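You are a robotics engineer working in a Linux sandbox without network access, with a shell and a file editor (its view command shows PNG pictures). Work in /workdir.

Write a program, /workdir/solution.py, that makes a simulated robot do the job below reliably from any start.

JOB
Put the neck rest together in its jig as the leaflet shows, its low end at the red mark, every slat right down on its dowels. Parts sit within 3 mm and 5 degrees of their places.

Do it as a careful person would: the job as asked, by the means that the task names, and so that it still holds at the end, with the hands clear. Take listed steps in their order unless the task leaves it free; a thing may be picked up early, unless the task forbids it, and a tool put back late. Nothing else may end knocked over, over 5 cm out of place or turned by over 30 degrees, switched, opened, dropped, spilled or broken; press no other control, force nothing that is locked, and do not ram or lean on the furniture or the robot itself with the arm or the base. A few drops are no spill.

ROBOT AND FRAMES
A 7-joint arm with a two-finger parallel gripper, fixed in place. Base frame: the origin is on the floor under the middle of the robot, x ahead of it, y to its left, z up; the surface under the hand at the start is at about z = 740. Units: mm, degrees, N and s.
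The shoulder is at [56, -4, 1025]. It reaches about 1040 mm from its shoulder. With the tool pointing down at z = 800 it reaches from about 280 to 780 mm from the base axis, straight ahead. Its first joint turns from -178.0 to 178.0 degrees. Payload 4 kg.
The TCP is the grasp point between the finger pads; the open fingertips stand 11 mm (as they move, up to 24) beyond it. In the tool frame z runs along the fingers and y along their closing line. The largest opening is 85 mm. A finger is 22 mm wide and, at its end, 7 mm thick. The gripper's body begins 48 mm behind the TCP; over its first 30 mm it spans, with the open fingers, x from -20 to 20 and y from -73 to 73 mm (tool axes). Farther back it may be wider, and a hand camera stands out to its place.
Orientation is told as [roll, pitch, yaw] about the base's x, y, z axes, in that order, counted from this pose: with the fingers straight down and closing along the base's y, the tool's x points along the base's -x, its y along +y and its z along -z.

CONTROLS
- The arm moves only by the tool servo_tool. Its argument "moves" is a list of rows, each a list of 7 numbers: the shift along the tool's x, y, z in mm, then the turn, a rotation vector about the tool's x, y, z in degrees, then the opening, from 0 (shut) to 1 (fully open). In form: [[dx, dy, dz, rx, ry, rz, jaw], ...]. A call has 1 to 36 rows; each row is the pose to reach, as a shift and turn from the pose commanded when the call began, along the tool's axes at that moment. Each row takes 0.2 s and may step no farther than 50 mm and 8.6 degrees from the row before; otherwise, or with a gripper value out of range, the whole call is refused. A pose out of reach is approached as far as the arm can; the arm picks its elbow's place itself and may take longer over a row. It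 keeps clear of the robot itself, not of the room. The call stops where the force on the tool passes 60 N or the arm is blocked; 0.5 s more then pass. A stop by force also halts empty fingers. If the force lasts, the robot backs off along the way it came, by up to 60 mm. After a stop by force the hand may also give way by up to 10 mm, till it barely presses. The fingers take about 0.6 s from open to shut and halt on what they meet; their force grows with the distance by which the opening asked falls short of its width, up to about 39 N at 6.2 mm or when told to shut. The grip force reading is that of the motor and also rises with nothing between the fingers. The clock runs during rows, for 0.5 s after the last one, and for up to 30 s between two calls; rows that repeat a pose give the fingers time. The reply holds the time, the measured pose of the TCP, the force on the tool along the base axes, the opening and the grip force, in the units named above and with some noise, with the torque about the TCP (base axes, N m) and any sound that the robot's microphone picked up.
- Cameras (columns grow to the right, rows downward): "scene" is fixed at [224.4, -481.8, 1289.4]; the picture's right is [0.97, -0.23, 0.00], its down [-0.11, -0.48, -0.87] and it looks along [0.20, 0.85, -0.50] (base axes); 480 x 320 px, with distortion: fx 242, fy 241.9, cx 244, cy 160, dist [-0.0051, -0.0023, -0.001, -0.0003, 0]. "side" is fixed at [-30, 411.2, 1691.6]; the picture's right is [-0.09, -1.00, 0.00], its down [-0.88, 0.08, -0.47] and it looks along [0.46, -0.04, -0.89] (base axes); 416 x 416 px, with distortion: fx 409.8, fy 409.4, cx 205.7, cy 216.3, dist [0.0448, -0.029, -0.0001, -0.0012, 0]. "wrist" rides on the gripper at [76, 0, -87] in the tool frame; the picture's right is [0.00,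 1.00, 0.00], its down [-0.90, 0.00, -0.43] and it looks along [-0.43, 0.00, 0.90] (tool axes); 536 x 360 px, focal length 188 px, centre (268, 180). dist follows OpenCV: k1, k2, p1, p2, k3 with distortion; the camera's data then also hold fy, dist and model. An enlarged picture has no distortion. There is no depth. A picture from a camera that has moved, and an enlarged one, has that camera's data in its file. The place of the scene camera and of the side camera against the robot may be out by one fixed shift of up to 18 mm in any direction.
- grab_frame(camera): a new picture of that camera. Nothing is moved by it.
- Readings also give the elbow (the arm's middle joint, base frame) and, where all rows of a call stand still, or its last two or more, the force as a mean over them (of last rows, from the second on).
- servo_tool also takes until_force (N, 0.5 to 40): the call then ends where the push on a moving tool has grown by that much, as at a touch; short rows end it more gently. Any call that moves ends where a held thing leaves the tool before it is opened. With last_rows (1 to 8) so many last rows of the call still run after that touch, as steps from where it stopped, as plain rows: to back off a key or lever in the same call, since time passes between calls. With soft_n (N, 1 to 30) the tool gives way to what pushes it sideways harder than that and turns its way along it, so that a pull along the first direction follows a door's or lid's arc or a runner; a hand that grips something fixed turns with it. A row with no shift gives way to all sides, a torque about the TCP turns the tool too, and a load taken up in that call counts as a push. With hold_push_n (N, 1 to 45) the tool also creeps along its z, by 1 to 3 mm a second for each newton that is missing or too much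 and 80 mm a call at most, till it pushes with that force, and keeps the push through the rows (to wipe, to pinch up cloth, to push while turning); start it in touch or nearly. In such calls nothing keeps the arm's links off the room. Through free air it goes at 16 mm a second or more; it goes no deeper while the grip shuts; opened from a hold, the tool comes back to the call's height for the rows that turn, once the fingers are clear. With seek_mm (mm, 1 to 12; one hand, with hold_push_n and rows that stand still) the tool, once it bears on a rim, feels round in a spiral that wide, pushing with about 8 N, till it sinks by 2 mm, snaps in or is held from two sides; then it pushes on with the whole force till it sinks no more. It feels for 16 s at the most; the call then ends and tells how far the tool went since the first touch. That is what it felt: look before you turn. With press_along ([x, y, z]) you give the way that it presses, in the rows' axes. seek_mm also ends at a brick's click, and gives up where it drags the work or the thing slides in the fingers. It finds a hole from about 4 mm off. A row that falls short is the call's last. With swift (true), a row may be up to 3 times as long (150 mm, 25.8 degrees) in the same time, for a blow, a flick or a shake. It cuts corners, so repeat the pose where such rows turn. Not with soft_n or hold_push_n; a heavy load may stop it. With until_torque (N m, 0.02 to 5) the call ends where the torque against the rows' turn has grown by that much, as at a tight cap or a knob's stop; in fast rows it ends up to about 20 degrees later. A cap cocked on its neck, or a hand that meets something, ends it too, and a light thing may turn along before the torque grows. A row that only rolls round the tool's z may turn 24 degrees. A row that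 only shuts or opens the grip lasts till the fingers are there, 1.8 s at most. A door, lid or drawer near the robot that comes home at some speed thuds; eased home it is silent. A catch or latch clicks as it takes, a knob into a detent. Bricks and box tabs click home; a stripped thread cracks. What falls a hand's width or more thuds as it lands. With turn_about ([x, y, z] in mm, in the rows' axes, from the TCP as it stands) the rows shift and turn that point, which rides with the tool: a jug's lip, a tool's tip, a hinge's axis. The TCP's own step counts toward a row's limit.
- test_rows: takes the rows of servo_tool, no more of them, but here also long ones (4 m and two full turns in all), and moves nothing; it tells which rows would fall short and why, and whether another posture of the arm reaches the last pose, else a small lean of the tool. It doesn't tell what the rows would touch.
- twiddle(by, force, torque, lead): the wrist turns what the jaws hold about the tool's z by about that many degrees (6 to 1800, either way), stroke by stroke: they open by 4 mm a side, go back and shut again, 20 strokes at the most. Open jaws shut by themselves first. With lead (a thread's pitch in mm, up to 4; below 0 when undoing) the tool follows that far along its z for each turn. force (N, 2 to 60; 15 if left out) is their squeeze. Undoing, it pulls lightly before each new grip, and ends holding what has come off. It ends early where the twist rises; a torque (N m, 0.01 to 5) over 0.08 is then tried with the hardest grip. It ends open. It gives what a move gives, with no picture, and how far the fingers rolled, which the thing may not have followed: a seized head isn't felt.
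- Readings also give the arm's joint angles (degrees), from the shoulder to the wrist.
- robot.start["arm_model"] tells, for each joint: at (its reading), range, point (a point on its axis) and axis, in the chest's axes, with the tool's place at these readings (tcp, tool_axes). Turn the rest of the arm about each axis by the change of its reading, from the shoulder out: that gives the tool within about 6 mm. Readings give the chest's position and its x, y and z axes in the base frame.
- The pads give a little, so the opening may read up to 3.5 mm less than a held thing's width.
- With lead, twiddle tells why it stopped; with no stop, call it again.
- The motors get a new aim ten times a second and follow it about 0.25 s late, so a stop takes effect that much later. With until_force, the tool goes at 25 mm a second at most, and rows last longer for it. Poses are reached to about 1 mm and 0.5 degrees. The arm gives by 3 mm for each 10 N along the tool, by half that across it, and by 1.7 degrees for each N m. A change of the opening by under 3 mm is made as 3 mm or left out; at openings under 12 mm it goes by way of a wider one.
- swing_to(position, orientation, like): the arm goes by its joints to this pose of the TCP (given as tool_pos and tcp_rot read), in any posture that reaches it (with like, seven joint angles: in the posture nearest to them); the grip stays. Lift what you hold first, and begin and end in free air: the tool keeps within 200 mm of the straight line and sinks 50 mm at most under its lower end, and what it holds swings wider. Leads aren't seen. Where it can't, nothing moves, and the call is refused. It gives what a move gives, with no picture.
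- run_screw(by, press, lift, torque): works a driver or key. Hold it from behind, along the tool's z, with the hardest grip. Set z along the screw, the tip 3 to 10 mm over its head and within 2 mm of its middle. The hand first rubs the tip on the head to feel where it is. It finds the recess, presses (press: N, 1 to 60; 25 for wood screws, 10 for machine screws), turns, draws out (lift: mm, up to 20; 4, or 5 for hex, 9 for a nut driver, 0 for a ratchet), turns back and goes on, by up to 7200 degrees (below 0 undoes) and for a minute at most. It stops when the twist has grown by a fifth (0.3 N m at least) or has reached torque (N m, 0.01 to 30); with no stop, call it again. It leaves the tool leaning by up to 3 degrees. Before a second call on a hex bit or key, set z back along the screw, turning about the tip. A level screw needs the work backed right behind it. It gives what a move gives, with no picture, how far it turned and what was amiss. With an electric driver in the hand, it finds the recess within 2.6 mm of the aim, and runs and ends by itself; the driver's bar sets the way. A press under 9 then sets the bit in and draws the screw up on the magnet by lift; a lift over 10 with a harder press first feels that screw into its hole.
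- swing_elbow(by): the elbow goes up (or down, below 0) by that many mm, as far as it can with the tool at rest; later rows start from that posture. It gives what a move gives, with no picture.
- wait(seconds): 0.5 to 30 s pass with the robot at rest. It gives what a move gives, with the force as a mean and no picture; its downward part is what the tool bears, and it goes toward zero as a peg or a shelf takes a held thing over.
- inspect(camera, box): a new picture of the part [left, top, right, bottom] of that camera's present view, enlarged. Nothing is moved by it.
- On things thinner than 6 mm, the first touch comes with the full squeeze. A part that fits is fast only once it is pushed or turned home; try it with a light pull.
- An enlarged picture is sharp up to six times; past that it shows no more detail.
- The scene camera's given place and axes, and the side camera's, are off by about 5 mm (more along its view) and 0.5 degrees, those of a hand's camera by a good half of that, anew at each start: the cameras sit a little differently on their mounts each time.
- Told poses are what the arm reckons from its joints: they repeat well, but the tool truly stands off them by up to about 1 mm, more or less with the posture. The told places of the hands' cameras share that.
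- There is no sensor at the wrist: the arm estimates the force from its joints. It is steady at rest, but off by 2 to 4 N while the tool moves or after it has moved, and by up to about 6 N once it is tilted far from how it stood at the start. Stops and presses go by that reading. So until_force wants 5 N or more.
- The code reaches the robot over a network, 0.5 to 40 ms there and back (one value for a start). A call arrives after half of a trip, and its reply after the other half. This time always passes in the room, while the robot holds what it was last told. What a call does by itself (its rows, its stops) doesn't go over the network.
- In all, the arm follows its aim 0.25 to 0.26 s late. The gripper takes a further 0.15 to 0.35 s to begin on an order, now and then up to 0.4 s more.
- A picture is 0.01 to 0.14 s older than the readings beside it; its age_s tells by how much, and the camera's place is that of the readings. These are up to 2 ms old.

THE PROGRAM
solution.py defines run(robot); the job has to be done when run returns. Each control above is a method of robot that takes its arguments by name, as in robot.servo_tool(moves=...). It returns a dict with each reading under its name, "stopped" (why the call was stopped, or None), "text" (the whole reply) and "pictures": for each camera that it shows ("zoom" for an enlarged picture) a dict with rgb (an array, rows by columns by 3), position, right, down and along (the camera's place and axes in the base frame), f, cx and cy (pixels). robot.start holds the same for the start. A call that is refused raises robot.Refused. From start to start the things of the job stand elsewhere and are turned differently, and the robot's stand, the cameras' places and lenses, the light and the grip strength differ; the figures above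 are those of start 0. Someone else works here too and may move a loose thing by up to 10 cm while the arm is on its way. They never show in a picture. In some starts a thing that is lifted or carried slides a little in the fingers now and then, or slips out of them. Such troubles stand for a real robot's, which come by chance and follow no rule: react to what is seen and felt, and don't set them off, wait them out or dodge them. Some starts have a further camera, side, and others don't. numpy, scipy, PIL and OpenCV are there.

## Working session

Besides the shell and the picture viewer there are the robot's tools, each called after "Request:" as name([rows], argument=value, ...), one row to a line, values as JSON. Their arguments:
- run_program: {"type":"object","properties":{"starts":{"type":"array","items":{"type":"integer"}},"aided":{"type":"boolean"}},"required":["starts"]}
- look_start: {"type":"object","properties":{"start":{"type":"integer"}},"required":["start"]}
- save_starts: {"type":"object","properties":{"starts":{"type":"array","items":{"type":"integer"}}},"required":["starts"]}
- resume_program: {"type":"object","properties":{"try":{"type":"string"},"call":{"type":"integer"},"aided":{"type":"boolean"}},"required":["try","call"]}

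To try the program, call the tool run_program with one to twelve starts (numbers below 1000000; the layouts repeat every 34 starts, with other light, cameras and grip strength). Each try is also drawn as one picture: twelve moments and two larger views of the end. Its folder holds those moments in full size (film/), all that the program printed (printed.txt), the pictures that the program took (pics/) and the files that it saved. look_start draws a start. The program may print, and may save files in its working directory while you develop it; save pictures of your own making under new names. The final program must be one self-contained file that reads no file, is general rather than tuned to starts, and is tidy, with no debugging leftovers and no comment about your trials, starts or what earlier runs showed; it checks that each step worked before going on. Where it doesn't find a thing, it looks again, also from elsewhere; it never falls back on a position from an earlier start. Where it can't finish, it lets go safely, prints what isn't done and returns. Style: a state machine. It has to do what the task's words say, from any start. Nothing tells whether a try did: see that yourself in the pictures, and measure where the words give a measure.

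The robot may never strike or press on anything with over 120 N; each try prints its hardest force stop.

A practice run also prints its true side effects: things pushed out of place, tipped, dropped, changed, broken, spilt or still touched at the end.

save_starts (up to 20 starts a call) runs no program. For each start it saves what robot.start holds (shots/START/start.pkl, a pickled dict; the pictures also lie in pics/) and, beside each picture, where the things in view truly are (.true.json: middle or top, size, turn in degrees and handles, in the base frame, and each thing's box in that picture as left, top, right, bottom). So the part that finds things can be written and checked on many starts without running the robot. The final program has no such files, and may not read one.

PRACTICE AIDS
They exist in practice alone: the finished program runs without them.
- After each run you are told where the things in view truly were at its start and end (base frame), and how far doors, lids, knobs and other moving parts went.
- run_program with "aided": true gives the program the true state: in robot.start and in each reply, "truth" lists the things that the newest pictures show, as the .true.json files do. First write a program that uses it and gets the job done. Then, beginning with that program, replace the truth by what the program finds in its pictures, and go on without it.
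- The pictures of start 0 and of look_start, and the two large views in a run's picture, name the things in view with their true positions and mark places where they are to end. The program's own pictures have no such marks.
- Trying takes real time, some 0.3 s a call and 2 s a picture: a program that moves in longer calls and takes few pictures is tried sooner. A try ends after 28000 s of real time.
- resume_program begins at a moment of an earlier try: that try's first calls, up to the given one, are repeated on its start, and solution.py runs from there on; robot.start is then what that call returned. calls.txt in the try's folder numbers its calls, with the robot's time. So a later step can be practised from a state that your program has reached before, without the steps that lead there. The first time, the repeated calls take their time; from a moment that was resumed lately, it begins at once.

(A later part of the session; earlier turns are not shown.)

```bash
cd /workdir; cat src/a_head.py src/b_geom.py src/c_view.py
```

```text
"""Assemble the neck rest in its jig: two stretchers, two cheeks, seven slats.

Everything is found with the hand's camera, whose mounting is first calibrated on the jig.
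Poses are 4 x 4 matrices in the base frame (mm). A part's frame has x along its length
(a cheek's points to its high end), z up, and its origin in the middle of its underside.
"""
from contextlib import suppress
from dataclasses import dataclass, replace
from functools import cache
from itertools import product

import cv2
import numpy as np
from scipy.spatial.transform import Rotation

# ----------------------------------------------------------------------------- poses

X, Y, Z = np.eye(3)
TOOL_DOWN = np.diag([-1.0, 1.0, -1.0])


def pose(position=(0, 0, 0), rotation=np.eye(3)):
    matrix = np.eye(4)
    matrix[:3, :3], matrix[:3, 3] = rotation, position
    return matrix


def turn(vector):
    return Rotation.from_rotvec(vector, degrees=True).as_matrix()


def turn_vector(rotation):
    return Rotation.from_matrix(rotation[:3, :3]).as_rotvec(degrees=True)


def level_pose(x, y, z, yaw):
    return pose((x, y, z), turn(Z * yaw))


def roll(angle):
    return pose(rotation=turn(X * angle))


def nudge(delta):
    """The pose for a shift (mm) and a rotation vector (degrees)."""
    return pose(delta[:3], turn(delta[3:]))


def shifted(matrix, shift):
    return pose(matrix[:3, 3] + shift, matrix[:3, :3])


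def inverse(matrix):
    return pose(-matrix[:3, 3] @ matrix[:3, :3], matrix[:3, :3].T)


def apply(matrix, points):
    return np.asarray(points, float) @ matrix[:3, :3].T + matrix[:3, 3]


def offset(reference, matrix):
    """Shift and rotation vector that lead from one pose to another, in the first one's axes."""
    relative = inverse(reference) @ matrix
    return np.r_[relative[:3, 3], turn_vector(relative)]


def blend(start, end, share):
    return start @ nudge(offset(start, end) * share)


def wrap(angle):
    return (angle + 180) % 360 - 180


def bearing(vector):
    return np.degrees(np.arctan2(vector[1], vector[0]))


def norm(vectors):
    return np.linalg.norm(vectors, axis=-1)


def unit(vectors):
    vectors = np.asarray(vectors, float)
    return vectors / np.maximum(norm(vectors), 1e-9)[..., None]


def hand_axes(yaw, lean):
    """Fingers down, camera towards yaw, and the wrist leaning away from the camera's side."""
    return turn(Z * (yaw + 180)) @ TOOL_DOWN @ turn(Y * lean)


def lattice(xs, ys, zs):
    return np.array(list(product(xs, ys, zs)), float)


def box_distance(gaps):
    """The distance from a box (below 0 inside it), from the gaps to its sides along each axis."""
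    return norm(np.maximum(gaps, 0)) + np.minimum(gaps.max(-1), 0)


# ----------------------------------------------------------------------------- the kit

PLATE = (104.0, 139.0, 12.0)       # the jig's half depth, half width and thickness
BLOCK_HEIGHT = 10.0
SLOT_X, NOTCH_Y = 70.0, 100.0      # where stretchers and cheeks sit in the jig
FACET, FACET_SLOPES = 40.0, np.array([4.0, 10.0, 16.0, 22.0, 22.0, 12.0, 0.0])
DOWEL_RADIUS, DOWEL_LENGTH = 4.0, 15.0
SLAT_COLOURS = ("pale", "dark", "pale", "pale", "pale", "dark", "pale")   # from the low end

CHEEK_X = np.r_[0, np.cumsum(FACET * np.cos(np.radians(FACET_SLOPES)))]
CHEEK_X -= CHEEK_X[-1] / 2
CHEEK_Z = 32.0 + np.r_[0, np.cumsum(FACET * np.sin(np.radians(FACET_SLOPES)))]
DOWELS = [pose((x, 0, z), turn(-Y * slope)) for x, z, slope in
          zip((CHEEK_X[1:] + CHEEK_X[:-1]) / 2, (CHEEK_Z[1:] + CHEEK_Z[:-1]) / 2, FACET_SLOPES)]

SHARP, ROUNDED, INNER = 0, 1, 2    # an edge shows always, only as outline, or only with both faces


class Outline:
    """Points on a thing's edges, each with its tangent and the normals of its two faces."""

    def __init__(self):
        self.samples = np.zeros((0, 13))

    def add(self, point, tangent, first, second, sort):
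        self.samples = np.vstack([self.samples, np.r_[point, unit(tangent), unit(first), unit(second), sort]])

    def line(self, start, end, first, second, sort=SHARP, spacing=6.0):
        start, end = np.array(start, float), np.array(end, float)
        count = round(norm(end - start) / spacing)
        for share in (np.arange(count) + 0.75) / (count + 0.5):
            self.add(start + share * (end - start), end - start, first, second, sort)

    def ring(self, frame, radius, height, first, second, sort=SHARP, count=12):
        """A circle about a frame's z; its faces' normals are given as (outward, upward)."""
        axis = frame[:3, 2]
        for angle in np.arange(count) * 360 / count:
            out = frame[:3, :3] @ turn(Z * angle) @ X
            self.add(frame[:3, 3] + radius * out + height * axis, np.cross(axis, out),
                     first[0] * out + first[1] * axis, second[0] * out + second[1] * axis, sort)

    def facing(self, eye):
        """Points and tangents of the edges that face an eye at this place."""
        sight = eye - self.samples[:, :3]
        first = (sight * self.samples[:, 6:9]).sum(1) > 0
        second = (sight * self.samples[:, 9:12]).sum(1) > 0
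        shown = np.choose(self.samples[:, 12].astype(int), [first | second, first ^ second, first & second])
        return self.samples[shown, :3], self.samples[shown, 3:6]

    def contains(self, points, margin=0.0):
        return np.zeros(points.shape[:-1], bool)


class Board(Outline):
    """A wooden part: a side profile (x, z, anticlockwise) of even thickness."""

    def __init__(self, profile, thickness, chamfer, grip_x=0.0):
        super().__init__()
        self.profile = np.array(profile, float)
        self.half_length, self.height = self.profile.max(0)
        self.thickness, self.grip_x, self.dowels = thickness, grip_x, []
        corners = np.insert(self.profile, 1, 0, axis=1)
        runs = unit(np.roll(corners, -1, 0) - corners)
        normals = np.cross(Y, runs)
        half = Y * thickness / 2
        for k, (start, end) in enumerate(zip(corners, np.roll(corners, -1, 0))):
            for side in (-1, 1):
                if normals[k, 2] > 0.5:
                    bevel, sunk, inset = normals[k] + side * Y, -chamfer * normals[k], -chamfer * side * Y
                    self.line(start + side * half + sunk, end + side * half + sunk, side * Y, bevel)
                    self.line(start + side * half + inset, end + side * half + inset, bevel, normals[k], ROUNDED)
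                else:
                    spacing = 3.0 if norm(end - start) < 30 and abs(normals[k, 0]) > 0.9 else 6.0
                    self.line(start + side * half, end + side * half, side * Y, normals[k], spacing=spacing)
            if runs[k] @ runs[k - 1] < 0.8:
                sort = INNER if runs[k] @ normals[k - 1] > 0 else SHARP
                self.line(start - half, start + half, normals[k - 1], normals[k], sort, spacing=2.5)
        upper = np.flatnonzero(normals[:, 2] > 0.5)[::-1]
        lower = np.flatnonzero(normals[:, 2] < -0.5)
        self.top_line = np.array([self.profile[(k + i) % len(corners)] for k in upper for i in (1, 0)]).T
        self.foot_line = np.array([self.profile[(k + i) % len(corners)] for k in lower for i in (0, 1)]).T
        self.points = np.vstack([lattice([x], (-thickness / 2, 0, thickness / 2),
                                         np.linspace(self.foot(x), self.top(x), max(int(self.top(x) / 16) + 2, 3)))
                                 for x in np.linspace(-self.half_length, self.half_length, 25)])

    def top(self, x):
        return np.interp(x, *self.top_line)

    def foot(self, x):
        return np.interp(x, *self.foot_line)

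    def drill(self, x):
        frame = pose((x, 0, self.height))
        self.ring(frame, 4.3, -1.2, (-1, 1), (-1, 0), count=16)
        self.ring(frame, 5.5, 0.0, (0, 1), (-1, 1), ROUNDED, count=16)

    def add_dowel(self, frame):
        self.dowels.append(frame)
        self.points = np.vstack([self.points, apply(frame, lattice((-3, 3), (-3, 3), (DOWEL_LENGTH,)))])
        self.height = max(self.height, apply(frame, Z * DOWEL_LENGTH)[2])
        self.ring(frame, DOWEL_RADIUS, 0.0, (0, 1), (1, 0), INNER)
        self.ring(frame, DOWEL_RADIUS, DOWEL_LENGTH - 1.4, (1, 0), (1, 1))
        self.ring(frame, DOWEL_RADIUS - 1.4, DOWEL_LENGTH, (1, 1), (0, 1), ROUNDED)
        for angle in range(0, 360, 20):
            out, before, after = (frame[:3, :3] @ turn(Z * (angle + a)) @ X for a in (0, -10, 10))
            foot = frame[:3, 3] + DOWEL_RADIUS * out
            self.line(foot, foot + frame[:3, 2] * (DOWEL_LENGTH - 1.4), before, after, ROUNDED, spacing=4)

    def distance(self, points):
        """Roughly how far points (in the part's frame) lie from the wood; below 0 inside it."""
        x, y, z = np.moveaxis(points, -1, 0)
        gaps = np.stack([abs(x) - self.half_length, abs(y) - self.thickness / 2,
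                         np.maximum(z - self.top(x), self.foot(x) - z)], -1)
        nearest = box_distance(gaps)
        for frame in self.dowels:
            local = apply(inverse(frame), points)
            nearest = np.minimum(nearest, np.maximum(norm(local[..., :2]) - DOWEL_RADIUS,
                                                     abs(local[..., 2] - DOWEL_LENGTH / 2) - DOWEL_LENGTH / 2))
        return nearest

    def contains(self, points, margin=0.0):
        return self.distance(points) < margin


def make_stretcher():
    notch = [(12, 28), (10.5, 26.5), (10.5, 14), (-10.5, 14), (-10.5, 26.5), (-12, 28)]
    notches = [(x + dx, z) for x in (NOTCH_Y, -NOTCH_Y) for dx, z in notch]
    return Board([(-125, 0), (125, 0), (125, 28), *notches, (-125, 28)], 16.0, 0.8)


def make_cheek():
    notches = [(x + dx, z) for x in (-SLOT_X, SLOT_X) for dx, z in ((-8.5, 0), (-8.5, 14), (8.5, 14), (8.5, 0))]
    cheek = Board([(CHEEK_X[0], 0), *notches, (CHEEK_X[-1], 0), *zip(CHEEK_X[::-1], CHEEK_Z[::-1])],
                  20.0, 0.5, grip_x=25.0)
    for frame in DOWELS:
        cheek.add_dowel(frame)
    return cheek


def make_slat():
    slat = Board([(-140, 0), (140, 0), (140, 15), (-140, 15)], 29.0, 1.2)
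    for x in (-NOTCH_Y, NOTCH_Y):
        slat.drill(x)
    return slat


class Jig(Outline):
    """The plate's rim, its screws and the red mark; the origin is the middle of its top."""

    def __init__(self):
        super().__init__()
        depth, width, thickness = PLATE
        for a, b in product((-1, 1), (-1, 1)):
            self.ring(pose((96.0 * a, 131.0 * b, 0)), 4.0, 0.4, Z[1:], Z[1:], count=16)
        for side, (z, face) in product((-1, 1), ((0, Z), (-thickness, -Z))):
            self.line((side * depth, -width, z), (side * depth, width, z), face, side * X, ROUNDED, spacing=12)
            self.line((-48, side * width, z), (48, side * width, z), face, side * Y, ROUNDED, spacing=8)
        self.line((-85, -35, 0.2), (-85, 35, 0.2), Z, Z)
        for side in (-1, 1):
            self.line((-103, 35 * side, 0.2), (-85, 35 * side, 0.2), Z, Z, spacing=3)
        self.points = lattice(np.linspace(-depth, depth, 15), np.linspace(-width, width, 19), (BLOCK_HEIGHT,))

    def distance(self, points):
        """How far points lie from the plate, its guide blocks and its end stops."""
        folded = np.concatenate([abs(points[..., :2]), points[..., 2:]], -1)
        boxes = [((0, 0, -PLATE[2]), PLATE), ((SLOT_X, 131.5, 0), (15, 6, BLOCK_HEIGHT))]
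        boxes += [((SLOT_X + side, 60, 0), (6, 15, BLOCK_HEIGHT)) for side in (-14.5, 14.5)]
        return np.min([box_distance(abs(folded - middle) - half) for middle, half in boxes], 0)


STRETCHER, CHEEK, SLAT, JIG = make_stretcher(), make_cheek(), make_slat(), Jig()
SHAPES = {"stretcher": STRETCHER, "cheek": CHEEK, "pale": SLAT, "dark": SLAT, "jig": JIG}


@dataclass(eq=False)
class Part:
    kind: str
    pose: np.ndarray

    @property
    def shape(self):
        return SHAPES[self.kind]

    @property
    def points(self):
        return apply(self.pose, self.shape.points)

    @property
    def middle(self):
        return self.points.mean(0)

    def distance(self, points):
        return self.shape.distance(apply(inverse(self.pose), points))


# ----------------------------------------------------------------------------- the hand

MAX_OPENING = 85.0
WRIST_LENGTH = 309.5               # from the wrist's centre to the TCP
CAMERA_IN_TOOL = pose((76.3, 0, -87), np.array([[0, 1, 0], [-0.9026, 0, -0.4305], [-0.4305, 0, 0.9026]]).T)


def fingertip_depth(opening):
    return np.interp(opening, (0, 17, 29, 45, 65, 85), (24.3, 24.1, 23.5, 21.8, 17.8, 11.0))


def hand_blocks(opening):
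    """Corners of blocks (tool frame) that enclose the fingers and their links, then the body."""
    gap, tip = opening / 2, fingertip_depth(opening)
    blocks = []
    for side in (-1, 1):
        blocks += [lattice((-11, 11), (side * gap, side * (gap + 7.5)), (tip - 38, tip)),
                   lattice((-7, 7), (side * gap, side * (gap + 13.5)), (tip - 43, tip - 6)),
                   np.array([(x, side * y, z) for x in (-17, 17) for y, z in
                             ((gap, tip - 42), (gap + 31, tip - 46), (7, -78), (70, -70))])]
    return blocks + [lattice((-20, 20), (-42, 42), (-90, -49))]


@cache
def hand_points(opening):
    """Points all over the hand, its camera and the wrist (tool frame), for checks of clearance."""
    points = []
    for block in hand_blocks(opening) + [lattice((62, 98), (-22, 22), (-118, -82)),
                                         lattice((-57, 57), (-20, 20), (-122, -84)),
                                         lattice((-38, 38), (-38, 38), (-WRIST_LENGTH, -122))]:
        spacings = (9, 7, 21) if block[:, 2].max() > -45 else (21, 21, 21)    # closer on the fingers and their links
        shares = lattice(*(np.linspace(0, 1, 2 + int(norm(block[k] - block[0]) / spacing))
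                           for k, spacing in zip((4, 2, 1), spacings)))
        weights = (1 - abs(shares[:, None] - lattice((0, 1), (0, 1), (0, 1)))).prod(2)
        points.append(weights[(shares % 1 == 0).any(1)] @ block)
    return np.vstack(points)


def way_out(tool):
    """The steepest way up that keeps the fingers parallel to the faces between them."""
    return unit(Z - tool[:3, 1] * tool[2, 1])
# ----------------------------------------------------------------------------- pictures

class View:
    """A picture and its camera; mount corrects the told place of the hand's camera."""

    def __init__(self, picture, mount=np.eye(4), opening=None):
        self.told = pose(picture["position"], np.column_stack([picture[k] for k in ("right", "down", "along")]))
        self.mount = mount
        self.focal = picture["f"]
        self.centre = np.array([picture["cx"], picture["cy"]]) - 0.5
        self.levels = picture["rgb"].astype(np.float32) + 20
        self.colour = np.log(self.levels)
        self.open = np.ones(self.colour.shape[:2], np.uint8)
        if opening is not None:
            for block in hand_blocks(opening):
                pixels = self.project(apply(self.tool, block))
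                cv2.fillConvexPoly(self.open, cv2.convexHull(np.round(pixels).astype(np.int32)), 0)
            self.open = cv2.erode(self.open, np.ones((2 * round(self.focal / 60) + 1,) * 2, np.uint8))
        self.open[:3] = self.open[-3:] = self.open[:, :3] = self.open[:, -3:] = 0

    @property
    def camera(self):
        return self.told @ self.mount

    @property
    def eye(self):
        return self.camera[:3, 3]

    @property
    def tool(self):
        return self.told @ inverse(CAMERA_IN_TOOL)

    def project(self, points):
        local = apply(inverse(self.camera), points)
        return local[..., :2] / np.maximum(local[..., 2:], 1.0) * self.focal + self.centre

    def sample(self, image, pixels, interpolation=cv2.INTER_LINEAR):
        """An image's values at an array of pixel places."""
        grid = np.clip(pixels, -9999, 9999).astype(np.float32).reshape(len(pixels), -1, 2)
        values = cv2.remap(image, grid, None, interpolation, borderMode=cv2.BORDER_REPLICATE)
        return values.reshape(pixels.shape[:-1] + image.shape[2:])

    def shows(self, pixels):
        return self.sample(self.open, pixels, cv2.INTER_NEAREST) > 0


class Edges:
    """The edges of a thing that a view should show, and the contrast found across each."""

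    STEP = 0.5           # pixels between samples across an edge
    FAINT = 0.035        # the least contrast that counts as an edge

    def __init__(self, view, shape, place, reach, others=()):
        eye = apply(inverse(place), view.eye)
        points, tangents = shape.facing(eye)
        rays = points[:, None] + unit(eye - points)[:, None] * np.geomspace(1.5, 110, 14)[:, None]
        hidden = shape.contains(rays, -0.3).any(1)
        for other in others:
            hidden |= (other.distance(apply(place, rays)) < -0.3).any(1)
        pixels = view.project(apply(place, points))
        keep = ~hidden & view.shows(pixels)
        self.view, self.points, self.pixels = view, points[keep], pixels[keep]
        self.count = keep.sum()
        if not self.count:
            return
        along = unit(view.project(apply(place, self.points + 0.1 * tangents[keep])) - self.pixels)
        self.across = along[:, ::-1] * (1, -1)
        self.scale = apply(inverse(view.camera) @ place, self.points)[:, 2] / view.focal    # mm per pixel
        half = int(min(reach / self.scale.min(), 60) / self.STEP) + 6
        steps = np.arange(-half, half + 1) * self.STEP
        grid = (self.pixels[:, None, None] + steps[:, None, None] * self.across[:, None, None]
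                + np.array([-1.0, 0.0, 1.0])[:, None] * along[:, None, None])
        colours = view.sample(view.levels, grid, cv2.INTER_CUBIC).mean(2)
        colours /= colours[:, half - 6:half + 7].mean(1, keepdims=True)
        self.contrast = norm(colours[:, 4:] - colours[:, :-4]) * view.shows(grid[:, 2:-2, 1])
        self.steps = steps[2:-2]

    def nearest(self, reach):
        """For each edge point the offset (mm) of the likeliest edge near it, and a weight."""
        before, middle, after = self.contrast[:, :-2], self.contrast[:, 1:-1], self.contrast[:, 2:]
        spread = np.maximum(reach, 1.2 * self.scale)[:, None]
        merit = (np.sqrt(middle) * ((middle >= before) & (middle > after) & (middle > self.FAINT))
                 * np.maximum(1 - (self.steps[1:-1] * self.scale[:, None] / (1.5 * spread)) ** 2, 0))
        rows, best = np.arange(self.count), merit.argmax(1)
        a, b, c = before[rows, best], middle[rows, best], after[rows, best]
        fine = np.clip(0.5 * (a - c) / np.minimum(a - 2 * b + c, -1e-6), -0.5, 0.5)
        return (self.steps[1:-1][best] + fine * self.STEP) * self.scale, (merit.max(1) > 0) * b / (b + 0.15)

    def motion(self, place):
        """How far (mm) the points would move across their edges if the thing had this pose."""
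        return ((self.view.project(apply(place, self.points)) - self.pixels) * self.across).sum(1) * self.scale


def robust_step(slopes, gaps, weights, reach, spread, so_far):
    """One weighted least-squares step that plays down outliers and heeds a prior spread."""
    prior = 1 / np.maximum(spread, 1e-4) ** 2
    step = np.zeros(len(spread))
    for width in (1.0, 0.6, 0.4, 0.3):
        trust = 4 * weights / (1 + ((gaps - slopes @ step) / (width * reach)) ** 2) ** 2
        step = np.linalg.solve(slopes.T @ (slopes * trust[:, None]) + np.diag(prior),
                               slopes.T @ (trust * gaps) - prior * so_far)
    return step


def fit(shape, place, views, spread, reaches=(3.0, 2.0, 1.2, 0.8), others=()):
    """Move a thing's pose till its edges lie on those in the views.

    spread tells how far the pose may be out: along and about level axes with x along the thing.
    """
    frame = level_pose(*place[:3, 3], bearing(place[:3, 0]))
    tilt, delta = inverse(frame) @ place, np.zeros(6)
    for reach in reaches:
        now = frame @ nudge(delta) @ tilt
        edges = [e for e in (Edges(view, shape, now, 1.5 * reach, others) for view in views) if e.count]
        if not edges:
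            break
        gaps, weights = np.hstack([e.nearest(reach) for e in edges])
        slopes = np.array([np.hstack([e.motion(frame @ nudge(delta + 0.01 * axis) @ tilt) for e in edges])
                           for axis in np.eye(6)]).T / 0.01
        delta += robust_step(slopes, gaps, weights, reach, np.array(spread, float), delta)
    return frame @ nudge(delta) @ tilt


def agreement(shape, place, views, others=()):
    """How well (0 to 1) the views bear out a thing's lengthwise edges, and its crosswise ones."""
    hits, crosswise = [np.zeros(0)], [np.zeros(0, bool)]
    for edges in (Edges(view, shape, place, 3.0, others) for view in views):
        if edges.count:
            gaps, weights = edges.nearest(1.5)
            hits.append(weights * np.exp(-(gaps / np.maximum(0.9, 1.1 * edges.scale)) ** 2))
            crosswise.append(abs(edges.motion(place @ pose(X))) > 0.4)
    hits, crosswise = np.hstack(hits), np.hstack(crosswise)
    return tuple(hits[which].sum() / max(which.sum(), 10) for which in (~crosswise, crosswise))


def calibrate(views, jig, height_spread):
    """Fit the jig's pose and the camera's mounting together, allowing for the arm's error in each view."""
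    mount_spread, arm_spread = (3, 3, 5, 0.25, 0.25, 0.25), (0.5, 0.5, 0.5, 0.08, 0.08, 0.08)
    spread = np.r_[50, 50, height_spread, 0, 0, 20, mount_spread, np.tile(arm_spread, len(views))]
    delta = np.zeros(len(spread))

    def arrange(values):
        for view, own in zip(views, values[12:].reshape(-1, 6)):
            view.mount = nudge(values[6:12] + own)
        return jig @ nudge(values[:6])

    for reach in (10.0, 7.0, 5.0, 3.5, 2.5, 1.8, 1.5, 1.5):
        edges = [e for e in (Edges(view, JIG, arrange(delta), 1.5 * reach) for view in views) if e.count]
        if not edges:
            break
        gaps, weights = np.hstack([e.nearest(reach) for e in edges])
        slopes = np.array([np.hstack([e.motion(arrange(delta + 0.01 * axis)) for e in edges])
                           for axis in np.eye(len(delta))[:12]]).T / 0.01
        owners = np.repeat([views.index(e.view) for e in edges], [e.count for e in edges])
        slopes = np.hstack([slopes] + [slopes[:, 6:] * (owners == k)[:, None] for k in range(len(views))])
        delta += robust_step(slopes, gaps, weights / 4, reach, spread, delta)
    return arrange(delta), nudge(delta[6:12])


def find_jig(view, height):
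    """The jig's rough pose from a red bar at the rim of a green plate, with a score; or None."""
    cell, span = 3.0, 900.0
    xs = np.arange(-span, span, cell)
    grid = np.stack([*np.meshgrid(xs, xs), np.full((len(xs),) * 2, height)], -1)
    pixels = view.project(grid)
    colour, shown = view.sample(view.colour, pixels), view.shows(pixels)
    redness = colour[..., 0] - colour[..., 1]
    count, labels = cv2.connectedComponents(((redness > 0.55) & shown).astype(np.uint8))
    plate = np.array(list(product(np.linspace(-70, 95, 12), np.linspace(-125, 125, 16), [0])))
    rim = np.array([(x, y, 0) for x in (-120, 120) for y in np.linspace(-125, 125, 16)])
    best = None
    for label in range(1, count):
        bar = grid[labels == label]
        if not 600 < len(bar) * cell ** 2 < 2600:
            continue
        for yaw in range(0, 360, 2):
            place = pose(bar.mean(0), turn(Z * yaw)) @ pose(94 * X)
            inner, outer = (view.project(apply(place, points)) for points in (plate, rim))
            if view.shows(inner).mean() > 0.6 and view.shows(outer).mean() > 0.4:
                greens = [(view.sample(view.colour, p) @ (-1, 1, 0))[view.shows(p)] for p in (inner, outer)]
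                score = greens[0].mean() - greens[1].mean() - 0.004 * apply(inverse(place), bar)[:, 0].std()
                if score > 0.1 and (best is None or score > best[1]):
                    best = place, score
    return best




def find_leaflet(view, ground):
    """The pose of the leaflet's foot behind a pose on the bench, where warm wood gives way to paper; or None."""
    warmth = view.colour[..., 0] - view.colour[..., 2]
    strips = lattice((-7, -5, -3, 3, 5, 7), range(-76, 77, 4), (0,))

    def judged(place):
        wood, paper = view.sample(warmth, view.project(apply(place, strips))).reshape(2, 3, -1).mean(1)
        return np.percentile(wood - 2 * paper, 25), np.percentile(wood - paper, 25), place

    _, contrast, foot = max((judged(ground @ level_pose(x, 0, 0, yaw)) for x in range(160, 320, 2)
                             for yaw in range(-24, 25, 2)), key=lambda candidate: candidate[0])
    debug("leaflet", offset(ground, foot), contrast)
    return foot if contrast > 0.08 else None
```

```bash
cd /workdir; cat src/d_find.py src/e_arm.py
```

```text
# ----------------------------------------------------------------------------- finding parts

def ramp(values, low, high):
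    return np.clip((values - low) / (high - low), 0, 1)


def wood_maps(view):
    """For each kind of part, how much each pixel looks like its upper face, judged against the bench."""
    colour = cv2.GaussianBlur(view.colour, (0, 0), 0.7)
    light, red, warmth = colour.mean(2), colour[..., 0] - colour[..., 1], colour[..., 0] - colour[..., 2]
    bench = (view.open > 0) & (warmth > min(0.06, np.median(warmth) - 0.01))
    shade, red, warmth = (values - np.median(values[bench]) for values in (light, red, warmth))
    weight = (bench & (warmth > -0.12) & (shade > -0.35)).astype(np.float32) + 1e-3
    nearby = cv2.blur(light * weight, (91, 91)) / cv2.blur(weight, (91, 91))
    brown = ramp(red, 0.02, 0.045) * ramp(red, 0.13, 0.1) * ramp(shade, -0.5, -0.15)
    pale = ramp(light - nearby, 0.0, 0.12) * ramp(red, 0.05, 0.025) * ((warmth > -0.12) | (shade > 0.12))
    dark = ramp(red, 0.07, 0.1) * ramp(shade, -0.15, -0.3)
    spot = cv2.getStructuringElement(cv2.MORPH_ELLIPSE, (2 * round(view.focal / 100) + 1,) * 2)   # a dowel's shadow
    return {"stretcher": brown, "cheek": cv2.morphologyEx(brown, cv2.MORPH_CLOSE, spot), "pale": pale, "dark": dark}


def bright_bars(view):
    """How much each pixel looks like pale wood in any light: a bar that is brighter than both its sides."""
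    colour = cv2.GaussianBlur(view.colour, (0, 0), 1.0)
    light, red = cv2.medianBlur(colour.mean(2), 5), colour[..., 0] - colour[..., 1]
    disc = cv2.getStructuringElement(cv2.MORPH_ELLIPSE, (round(view.focal * 0.14),) * 2)
    return (ramp(cv2.morphologyEx(light, cv2.MORPH_TOPHAT, disc), 0.06, 0.2)
            * ramp(red - np.median(red), 0.05, 0.025) * ramp(light - np.median(light), -0.45, -0.25))


def guesses(view, likeness, shape, level, count):
    """The likeliest poses of a part that stands at this level, by the look of its upper face."""
    def face(xs, ys):
        return np.array([(x, y, shape.top(x)) for x in xs for y in ys])

    def looks(points, spots, yaws):
        pixels = view.project(spots[:, None] + points @ turn(Z * yaws[:, None]).transpose(0, 2, 1))
        return (view.sample(likeness, pixels) * view.shows(pixels)).mean(1)

    length, half = shape.half_length, shape.thickness / 2
    xs = np.linspace(4 - length, length - 4, 12)
    axis = np.arange(-900.0, 900.0, 4.0)
    spots = np.stack([*np.meshgrid(axis, axis), np.full((len(axis),) * 2, level)], -1) + view.eye * (1, 1, 0)
    pixels = view.project(spots + Z * shape.top(0))
    spots = spots[(view.sample(likeness, pixels) > 0.6) & view.shows(pixels)]
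    found = [np.zeros((0, 5))]
    for yaw in np.arange(0.0, 360 if shape is CHEEK else 180, 2.0) * (len(spots) > 0):
        yaws = np.array([yaw])
        kept = spots[looks(face(xs[1::3], [0]), spots, yaws) > 0.5] if len(spots) else spots
        if len(kept):
            score = (looks(face(xs, (3 - half, 0, half - 3)), kept, yaws)
                     - 0.5 * looks(face(xs, (-half - 4, half + 4)), kept, yaws)
                     - 0.3 * looks(face((-length - 5, length + 5), (3 - half, 0, half - 3)), kept, yaws)
                     + 0.2 * looks(face((4 - length, length - 4), (3 - half, 0, half - 3)), kept, yaws))
            found.append(np.column_stack([kept, np.full(len(kept), yaw), score])[score > 0.5])
    found, places = np.vstack(found), []
    while len(found) and len(places) < count:
        best = found[found[:, 4].argmax()]
        places.append(level_pose(*best[:4]))
        near = apply(inverse(places[-1]), found[:, :3])
        turned = abs(wrap(found[:, 3] - best[3]) if shape is CHEEK else wrap(2 * (found[:, 3] - best[3])) / 2)
        found = found[(abs(near[:, 0]) > 60) | (abs(near[:, 1]) > half + 3) | (turned > 12)]
    return places


ON_A_LEVEL = (8, 8, 0, 0, 0, 4)      # how far a guess at a standing part's pose may be out
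ANY_WAY = (10, 10, 10, 20, 5, 5)


def face_points(shape):
    return np.array([(x, 0, shape.top(x)) for x in np.linspace(-0.95, 0.95, 20) * shape.half_length])


def in_sight(view, points, others):
    """Which points a view shows, with none of these parts in front of them."""
    rays = points[:, None] + unit(view.eye - points)[:, None] * np.linspace(1.5, 150, 30)[:, None]
    seen = view.shows(view.project(points))
    for other in others:
        seen &= (other.distance(rays) > -0.3).all(1)
    return seen


def find_parts(views, kinds, level, known):
    """Parts of these kinds (as many as are listed, at most) that stand at a level, other than known ones."""
    maps, candidates = [wood_maps(view) for view in views], []
    for kind in set(kinds):
        for view, wood in zip(views, maps):
            for place in guesses(view, wood[kind], SHAPES[kind], level, 4 + kinds.count(kind)):
                place = fit(SHAPES[kind], place, views, ON_A_LEVEL, (6.0, 4.0, 2.5, 1.8), known)
                candidates.append((np.prod(agreement(SHAPES[kind], place, views, known)), Part(kind, place)))
    found, missing = [], list(kinds)
    for _, part in sorted(candidates, key=lambda c: -c[0]):
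        others, face = known + found, apply(part.pose, face_points(part.shape))
        if part.kind not in missing or any(other.distance(part.points).min() < -4 or
                                           other.distance(face - 5 * Z).min() < 2 for other in others):
            continue
        part.pose, _ = refit(part.shape, part.pose, views, ON_A_LEVEL, [X * x for x in (0, -10, 10, -22, 22)], others)
        face = apply(part.pose, face_points(part.shape))
        wooden = [view.sample(wood[part.kind], view.project(face)) * in_sight(view, face, others)
                  for view, wood in zip(views, maps)]
        lengthwise, crosswise = agreement(part.shape, part.pose, views, others)
        if np.max(wooden, 0).mean() > 0.55 and lengthwise > 0.42 and crosswise > 0.3:
            found.append(part)
            missing.remove(part.kind)
    return found


def refit(shape, place, views, spread, shifts=(np.zeros(3),), others=()):
    """Fit a part from some shifts of its pose; returns the best pose and how well the views bear it out."""
    fits = [fit(shape, place @ pose(shift), views, spread, (4.0, 2.5, 1.5, 1.0), others) for shift in shifts]
    return max(((f, np.prod(agreement(shape, f, views, others))) for f in fits), key=lambda c: c[1])


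# ----------------------------------------------------------------------------- finding a part in any pose

class Silhouettes:
    """Scores poses of a part by how well its outline covers wood of its colour that nothing else explains."""

    def __init__(self, views, maps, shape, bench, known):
        self.views, self.shape, self.bench = views, shape, bench
        self.inner, self.outer = [], []
        for view, likeness in zip(views, maps):
            explained = np.zeros(view.open.shape, np.float32)
            for points in (part.points for part in known if part.shape is not JIG):
                cv2.fillConvexPoly(explained, cv2.convexHull(np.round(view.project(points)).astype(np.int32)), 1)
            likeness = cv2.GaussianBlur(likeness, (0, 0), 1.0)
            self.inner.append(np.where(view.open, likeness * (1 - 0.6 * explained), 0.3).astype(np.float32))
            self.outer.append(likeness * (1 - explained) * view.open)

    def covered(self, points):
        return np.prod([view.sample(inner, view.project(points)) for view, inner in zip(self.views, self.inner)], 0)

    def score(self, places):
        shape, total = self.shape, 0
        xs = np.linspace(-0.96, 0.96, 8) * shape.half_length
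        heights = shape.top(xs)
        along, sideways, up, origin = (places[:, None, :3, k] for k in range(4))
        middles = origin + xs[:, None] * along + heights[:, None] / 2 * up
        for view, inner, outer in zip(self.views, self.inner, self.outer):
            across = unit(np.cross(along, middles - view.eye))
            half = (abs((across * sideways).sum(-1)) * shape.thickness + abs((across * up).sum(-1)) * heights) / 2
            inside = np.hstack([middles + across * half[..., None] * share for share in (-0.6, 0.6)])
            outside = np.hstack([middles + across * (half[..., None] + 4) * side for side in (-1, 1)]
                                + [middles[:, [0, -1]] + along * np.array([[-gap], [gap]]) for gap in (12, 20)])
            total += view.sample(inner, view.project(inside)).mean(1)
            total -= 0.6 * view.sample(outer, view.project(outside)).mean(1)
        sunk = middles[..., 2] < self.bench.level
        return total / len(self.views) - (sunk | self.bench.at_leaflet(middles)).mean(1)

    def likeliest(self, near, count):
        """A few different poses round a spot that score well, found by climbing from many random ones."""
        random, level = np.random.default_rng(0), self.bench.level
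        spots = random.uniform((*near[:2] - 170, level + 5), (*near[:2] + 170, level + 135), (30000, 3))
        odds = self.covered(spots).astype(float) * ~self.bench.at_leaflet(spots) + 1e-6
        spots = spots[random.choice(len(spots), 20000, p=odds / odds.sum())]
        angles = np.column_stack([random.uniform(-180, 180, (len(spots), 2)), random.normal(0, 12, len(spots))])
        places = np.tile(np.eye(4), (len(spots), 1, 1))
        places[:, :3, :3] = Rotation.from_euler("ZYX", angles[:, [0, 2, 1]], degrees=True).as_matrix()
        centre = pose(Z * self.shape.top(0) / 2)
        places[:, :3, 3] = spots
        places = places[np.argsort(-self.score(places @ inverse(centre)))[:300]]
        for size in np.geomspace(1, 0.15, 14):
            deltas = size * random.normal(0, (25, 5, 5, 35, 3, 3), (len(places), 8, 6))
            deltas *= random.random(deltas.shape) < 0.5
            deltas[:, 0] = 0
            steps = np.tile(np.eye(4), (len(places), 8, 1, 1))
            steps[..., :3, 3] = deltas[..., :3]
            steps[..., :3, :3] = turn(deltas[..., 3:].reshape(-1, 3)).reshape(-1, 8, 3, 3)
            children = places[:, None] @ steps
            scores = self.score(children.reshape(-1, 4, 4) @ inverse(centre)).reshape(-1, 8)
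            places = children[np.arange(len(places)), scores.argmax(1)]
        places, chosen = places[np.argsort(-scores.max(1))], []
        while len(places) and len(chosen) < count:
            chosen.append(places[0] @ inverse(centre))
            ends = np.stack([apply(inverse(places[0]), places[:, :3, 3] + x * places[:, :3, 0]) for x in (-100, 100)])
            places = places[(norm(ends[..., 1:]).max(0) > 10) | (abs(ends[..., 0].mean(0)) > 30)]
        return chosen


def rolled(shape, place, angle):
    """A part's pose after a roll about its long middle line."""
    centre = pose(Z * shape.top(0) / 2)
    return place @ centre @ roll(angle) @ inverse(centre)


def roll_of(place):
    return np.degrees(np.arctan2(place[2, 1], place[2, 2]))


def resting(shape, middle, yaw, angle, level):
    """The pose of a part that is rolled by an angle and rests on a level, under a given middle."""
    place = pose(rotation=turn(Z * yaw)) @ roll(angle)
    points = apply(place, shape.points)
    return shifted(place, (*(middle - points.mean(0))[:2], level - points[:, 2].min()))


def overlap(part, others):
    """The largest share of a part's length that lies inside another thing."""
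    core = apply(part.pose, face_points(part.shape) - 6 * Z)
    return max((other.distance(core) < 0).mean() for other in others)


def possible(part, bench, known):
    """From 1 down to 0, as a part sinks into the bench or the jig, floats, or coincides with another."""
    points = part.points
    sunk = min(points[:, 2].min() - bench.level, known[0].distance(points).min())
    floating = min(sunk, *(other.distance(points).min() for other in known))
    return (ramp(sunk, -7, -3) * ramp(floating, 14, 8) * ramp(overlap(part, known), 0.5, 0.2)
            * ~bench.at_leaflet(part.middle))


def evidence(part, views, known):
    return np.prod(agreement(part.shape, part.pose, views, [other for other in known if other is not part]))


def confirm(views, kind, place, bench, known):
    """The part near a pose, made level if it rests on the bench; None if it isn't there."""
    shape = SHAPES[kind]
    place, quality = refit(shape, place, views, (4, 4, 2, 3, 1, 2), [X * x for x in (0, -9, 9, -18, 18)], known)
    place, quality = refit(shape, place, views, (3, 3, 3, 3, 1, 2), lattice((0,), (0, -3, 3), (0, -3, 3)), known)
    points = apply(place, shape.points)
    flat = resting(shape, points.mean(0), bearing(place[:3, 0]), 90 * round(roll_of(place) / 90), bench.level)
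    if norm(apply(flat, shape.points) - points).max() < 9:
        flat, nearly = refit(shape, flat, views, ON_A_LEVEL, others=known)
        debug("   flat", quality, nearly, norm(apply(flat, shape.points) - points).max())
        place = flat if nearly > 0.7 * quality else place
    part, (lengthwise, crosswise) = Part(kind, place), agreement(shape, place, views, known)
    debug("   confirm", lengthwise, crosswise, possible(part, bench, known))
    return part if lengthwise > 0.42 and crosswise > 0.3 and possible(part, bench, known) > 0.7 else None


def find_astray(views, kind, near, bench, known):
    """A part that may lie any way up and on anything, round a spot; or None. known begins with the jig."""
    shape, candidates = SHAPES[kind], []

    def judged(guess, reaches):
        part = Part(kind, fit(shape, guess, views, ANY_WAY, reaches, known))
        return evidence(part, views, known) * possible(part, bench, known), part.pose

    looks = [[wood_maps(view)[kind] for view in views]]
    if kind == "pale":
        looks.append([np.maximum(wood / 2, bright_bars(view)) for view, wood in zip(views, looks[0])])
    for maps in looks:
        for guess, angle in product(Silhouettes(views, maps, shape, bench, known).likeliest(near, 6),
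                                    range(0, 180 if shape is SLAT else 360, 30)):
            candidates.append(judged(rolled(shape, guess, angle), (7.0, 4.5, 3.0)))
    best = sorted(candidates, key=lambda c: -c[0])[:6]
    place = max((judged(place @ pose(X * slide), (5.0, 3.0, 2.0, 1.3)) for _, place in best for slide in (0, -9, 9)),
                key=lambda c: c[0])[1]
    part = confirm(views, kind, rolled(shape, place, 180 * (shape is SLAT and place[2, 2] < 0)), bench, known)
    debug("astray", kind, *([] if part is None else [part.pose[:3, 3], bearing(part.pose[:3, 0]), roll_of(part.pose), evidence(part, views, known)]), np.array([c[0] for c in best]))
    if part is None:
        return None
    # A known part that this one would hide must not be seen better than it.
    rivals = [evidence(other, views, known) for other in known[1:] if
              np.mean([in_sight(view, apply(other.pose, face_points(other.shape)), [part]) for view in views]) < 0.4
              and other.distance(part.points).min() < 5]
    return part if evidence(part, views, known) > max([0.2] + rivals) else None
# ----------------------------------------------------------------------------- the arm

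UPPER_ARM, FOREARM = 420.8, 314.4
WRIST_REACH = (285.0, 729.0)         # how near and how far the wrist's centre may be from the shoulder
GIVE = 0.75                          # mm for each N, while the arm keeps up a push
JIGGLE = ((0, 0, 1), (0, 0, -1), (0, 0, 2), (0, 0, -2), (0, 2, 0), (0, -2, 0), (2, 0, 0), (-2, 0, 0), (0, 0, 0))


class Trouble(Exception):
    """A step did not go as planned."""


class FellShort(Trouble):
    """The arm could not get to a pose, though it touched nothing."""


class Arm:
    """Motions and pictures; every move is planned from the measured pose."""

    def __init__(self, robot):
        self.robot = robot
        self.reading = robot.start
        self.jaw = robot.start["gripper_width"]
        self.mount = np.eye(4)
        joints = robot.start["arm_model"]["point"]
        self.shoulder = np.array(robot.start["chest position"]) + (*joints[0][:2], joints[1][2])

    @property
    def pose(self):
        turned = Rotation.from_euler("xyz", self.reading["tcp_rot"], degrees=True).as_matrix()
        return pose(self.reading["tool_pos"], turned @ TOOL_DOWN)

    @property
    def opening(self):
        return self.reading["gripper_width"]

    def azimuth(self, place):
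        return bearing(place[:3, 3] - self.shoulder)

    def twist(self, place):
        """How far the camera's side is turned from pointing straight away from the robot."""
        return wrap(bearing(place[:3, 0]) - self.azimuth(place))

    def posture(self, place):
        """With the elbow up: the upper arm's forward lean, and the wrist's bend inward and sideways."""
        wrist = apply(place, -WRIST_LENGTH * Z) - self.shoulder
        span, side = norm(wrist), unit(np.cross(Z, wrist))
        spread = np.arccos(min((UPPER_ARM ** 2 + span ** 2 - FOREARM ** 2) / (2 * UPPER_ARM * span), 1))
        upper = turn(-side * np.degrees(spread)) @ unit(wrist)
        fore = unit(wrist - UPPER_ARM * upper)
        return (np.degrees(np.arctan2(upper @ np.cross(side, Z), upper[2])),
                np.degrees(np.arctan2(place[:3, 2] @ np.cross(side, fore), place[:3, 2] @ fore)),
                np.degrees(np.arcsin(place[:3, 2] @ side)))

    def span(self, place):
        return norm(apply(place, -WRIST_LENGTH * Z) - self.shoulder)

    def reaches(self, place, spare=0.0):
        if not WRIST_REACH[0] < self.span(place) < WRIST_REACH[1] - spare or abs(self.twist(place)) > 140:
            return False
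        lean, inward, sideways = self.posture(place)
        return lean > 12 and -0.4 * abs(sideways) < inward < 105

    def bend(self, place):
        return norm(self.posture(place)[1:])

    def strain(self, place):
        """A cost for poses that turn the last joint far, or nearly stretch the wrist or the arm straight."""
        return abs(self.twist(place)) / 60 + max(22 - self.bend(place), 0) / 4 + max(self.span(place) - 700, 0) / 5

    def at_ease(self, place):
        """Whether a pose is in reach with the joints well away from where they could flip over."""
        return self.reaches(place) and self.bend(place) > 12 and self.span(place) > 330

    def send(self, poses, **options):
        """Run through poses, given as if the tool stood just where it was told to; True if not stopped."""
        start, jaw = self.pose, float(np.clip(self.jaw / MAX_OPENING, 0, 1))
        self.reading = self.robot.servo_tool(moves=[[*offset(start, p).tolist(), jaw] for p in poses], **options)
        if "left the tool" in (self.reading["stopped"] or ""):
            raise Trouble("the part slipped out of the fingers")
        return self.reading["stopped"] is None

    def leg(self, start, end, speed, twist=None):
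        """Eased rows from one pose straight to another, turning the way that the wrist can."""
        swing = wrap(self.azimuth(end) - self.azimuth(start))
        yaw = swing + self.twist(end) - (self.twist(start) if twist is None else twist)
        rest = turn_vector(start[:3, :3].T @ turn(-Z * yaw) @ end[:3, :3])
        shift = end[:3, 3] - start[:3, 3]
        count = int(np.ceil(1.3 * max(norm(shift) / speed, (abs(yaw) + norm(rest)) / 7.0, 0.5)))
        shares = np.arange(1, count + 1) / count
        return [pose(start[:3, 3] + share * shift, turn(Z * yaw * share) @ start[:3, :3] @ turn(rest * share))
                for share in 0.45 * shares + 0.55 * shares ** 2 * (3 - 2 * shares)]

    def path(self, places, speed=40.0):
        return [row for start, end in zip(places, places[1:]) for row in self.leg(start, end, speed)]

    def follow(self, rows):
        """Run rows through free air, in as few calls as they allow."""
        while rows:
            start, count = self.pose, 1
            while count < min(len(rows), 34) and norm(turn_vector(inverse(start) @ rows[count])) < 100:
                count += 1
            batch, rows = rows[:count], rows[count:]
            if not self.send(batch + batch[-1:] * (0 if rows else 2)) and "force" in self.reading["stopped"]:
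                raise Trouble("the hand ran into something")
            miss = offset(batch[-1], self.pose)
            if norm(miss[:3]) > 10 or norm(miss[3:]) > 3:
                raise FellShort("a move fell short")
            rows = rows and self.leg(self.pose, batch[-1], 40.0) + rows

    def move(self, *places, speed=40.0):
        self.follow(self.path([self.pose, *places], speed))

    def back_off(self, shift):
        """Shift the tool, as far as the arm can."""
        self.send(self.leg(self.pose, shifted(self.pose, shift), 15.0))

    def settle(self, place):
        """Go to a pose nearby, and trim it till it is about as exact as the arm gets."""
        for _ in range(4):
            miss = offset(place, self.pose)
            if norm(miss[:3]) + 1.5 * norm(miss[3:]) < 1.2:
                return
            self.move(place, speed=20)

    def feel(self, place, force, step=2.5):
        """Go straight to a pose in short rows; True if a touch of that force ended it."""
        start = self.pose
        count = int(np.clip(np.ceil(norm(offset(start, place)[:3]) / step), 1, 34))
        rows = [blend(start, place, (k + 1) / count) for k in range(count)]
        return not self.send(rows + rows[-1:], until_force=force)

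    def tip_height(self, surface):
        """The height of the shut fingertips over a surface (the xy plane of a pose)."""
        return apply(inverse(surface) @ self.pose, lattice((-11, 11), (0,), (fingertip_depth(0),)))[:, 2].min()

    def probe(self, surface, force):
        """Lower the shut fingertips onto a surface; a touch that comes early is tried once more."""
        for _ in range(2):
            self.feel(shifted(self.pose, -surface[:3, 2] * (self.tip_height(surface) + 14)), force)
            if self.tip_height(surface) < 6:
                break

    def bear_down(self, held, rows, **options):
        """Push along a part's height; a push that runs to its end leaves the arm strained, and is eased off."""
        if self.send(rows, hold_push_n=10, press_along=(-held[:3, 2] @ self.pose[:3, :3]).tolist(), **options):
            self.send([shifted(self.pose, GIVE * np.array(self.reading["contact_force"]))] * 3)

    def seek(self, held):
        """Press a held part down lightly while the tool feels round for the place where it sinks in."""
        self.bear_down(held, [self.pose] * 6, seek_mm=5)

    def jiggle(self, held):
        """Press a held part down lightly while it makes small moves in its own axes."""
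        places = [held @ level_pose(x, y, 0, yaw) @ inverse(held) @ self.pose for x, y, yaw in JIGGLE]
        self.bear_down(held, [place for place in places for _ in range(2)])

    def set_jaw(self, opening):
        self.jaw = opening
        self.send([self.pose] * 4)

    def unwind(self):
        """Turn the camera to the far side of the hand, towards the middle of the last joint's range."""
        start = self.pose
        last = self.reading["joint angles"][6]
        twist = last + wrap(self.twist(start) - last)
        self.follow(self.leg(start, pose(start[:3, 3], hand_axes(self.azimuth(start), 0)), 40.0, twist))

    def raise_elbow(self, beyond=0.0):
        """Bring the elbow back up over the hand if it has swung out by more than an angle."""
        angles = self.reading["joint angles"]
        if abs(angles[2]) > beyond and abs(angles[5]) > 15 and self.posture(self.pose)[0] > 10:
            self.reading = self.robot.swing_elbow(by=200)
            debug("elbow", angles, self.reading["joint angles"])

    @property
    def contorted(self):
        angles = self.reading["joint angles"]
        return angles[1] < 0 or abs(angles[2]) > 80 or abs(angles[4]) > 100 or angles[5] < 0 or abs(angles[6]) > 165

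    def straighten(self, spot):
        """Rise, then swing the joints to the plain posture, with the hand upright at a spot in free air."""
        for aside in (0, 0, -45, 45, -45, 45, -90, 90, 0, 0):
            if self.pose[2, 3] < spot[2] - 80:
                outward = 30 if self.span(self.pose) < 550 else -30
                self.back_off(turn(Z * (self.azimuth(self.pose) + aside)) @ (outward, 0, 45))
        azimuth = self.azimuth(pose(spot))
        self.reading = self.robot.swing_to(position=spot.tolist(), orientation=[0.0, 0.0, wrap(azimuth + 180)],
                                           like=[azimuth, 20, 0, 90, 0, 70, 0])
        debug("straightened", self.reading["joint angles"], self.reading["stopped"])

    def look(self, points=None, margin=15.0):
        """A picture from the hand, enlarged as far as it still holds those of the points above the fingers."""
        if points is not None:
            whole = self.robot.start["pictures"]["wrist"]
            size = np.array(whole["rgb"].shape[1::-1])
            local = apply(inverse(self.pose @ CAMERA_IN_TOOL), points)
            depth = np.maximum(local[:, 2:], 20)
            low = np.clip(((local[:, :2] - margin) / depth * whole["f"]).min(0) + size / 2, 0, size)
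            high = np.clip(((local[:, :2] + margin) / depth * whole["f"]).max(0) + size / 2, 0, size * (1, 0.6))
            half = size / 2 * max(((high - low) / size).max(), 1 / 6)
            if half[0] < 0.45 * size[0]:
                middle = np.clip((low + high) / 2, half, size - half)
                box = [int(v) for v in (*(middle - half), *(middle + half))]
                return View(self.robot.inspect(camera="wrist", box=box)["pictures"]["zoom"], self.mount, self.opening)
        return View(self.robot.grab_frame(camera="wrist")["pictures"]["wrist"], self.mount, self.opening)

    def viewpoint(self, target, yaw, lean, distance):
        """A pose in reach, near the one asked for, that shows a target well above the fingers."""
        sight, side = turn(-Y * 8) @ Z, turn(Z * bearing(target - self.shoulder)) @ Y
        options = []
        for pull, nearer in product(range(-32, 50, 4), range(0, 40, 8)):
            axes = turn(-side * pull) @ hand_axes(yaw, lean)
            place = pose(target - axes @ (sight * distance * (1 - nearer / 100) + CAMERA_IN_TOOL[:3, 3]), axes)
            if self.reaches(place, spare=25) and self.span(place) > 380 and place[2, 3] > target[2] + 120:
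                options.append((abs(pull) + nearer + 2 * max(21 - self.posture(place)[0], 0), place))
        if not options:
            raise FellShort("no viewpoint is in reach")
        return min(options, key=lambda option: option[0])[1]
```

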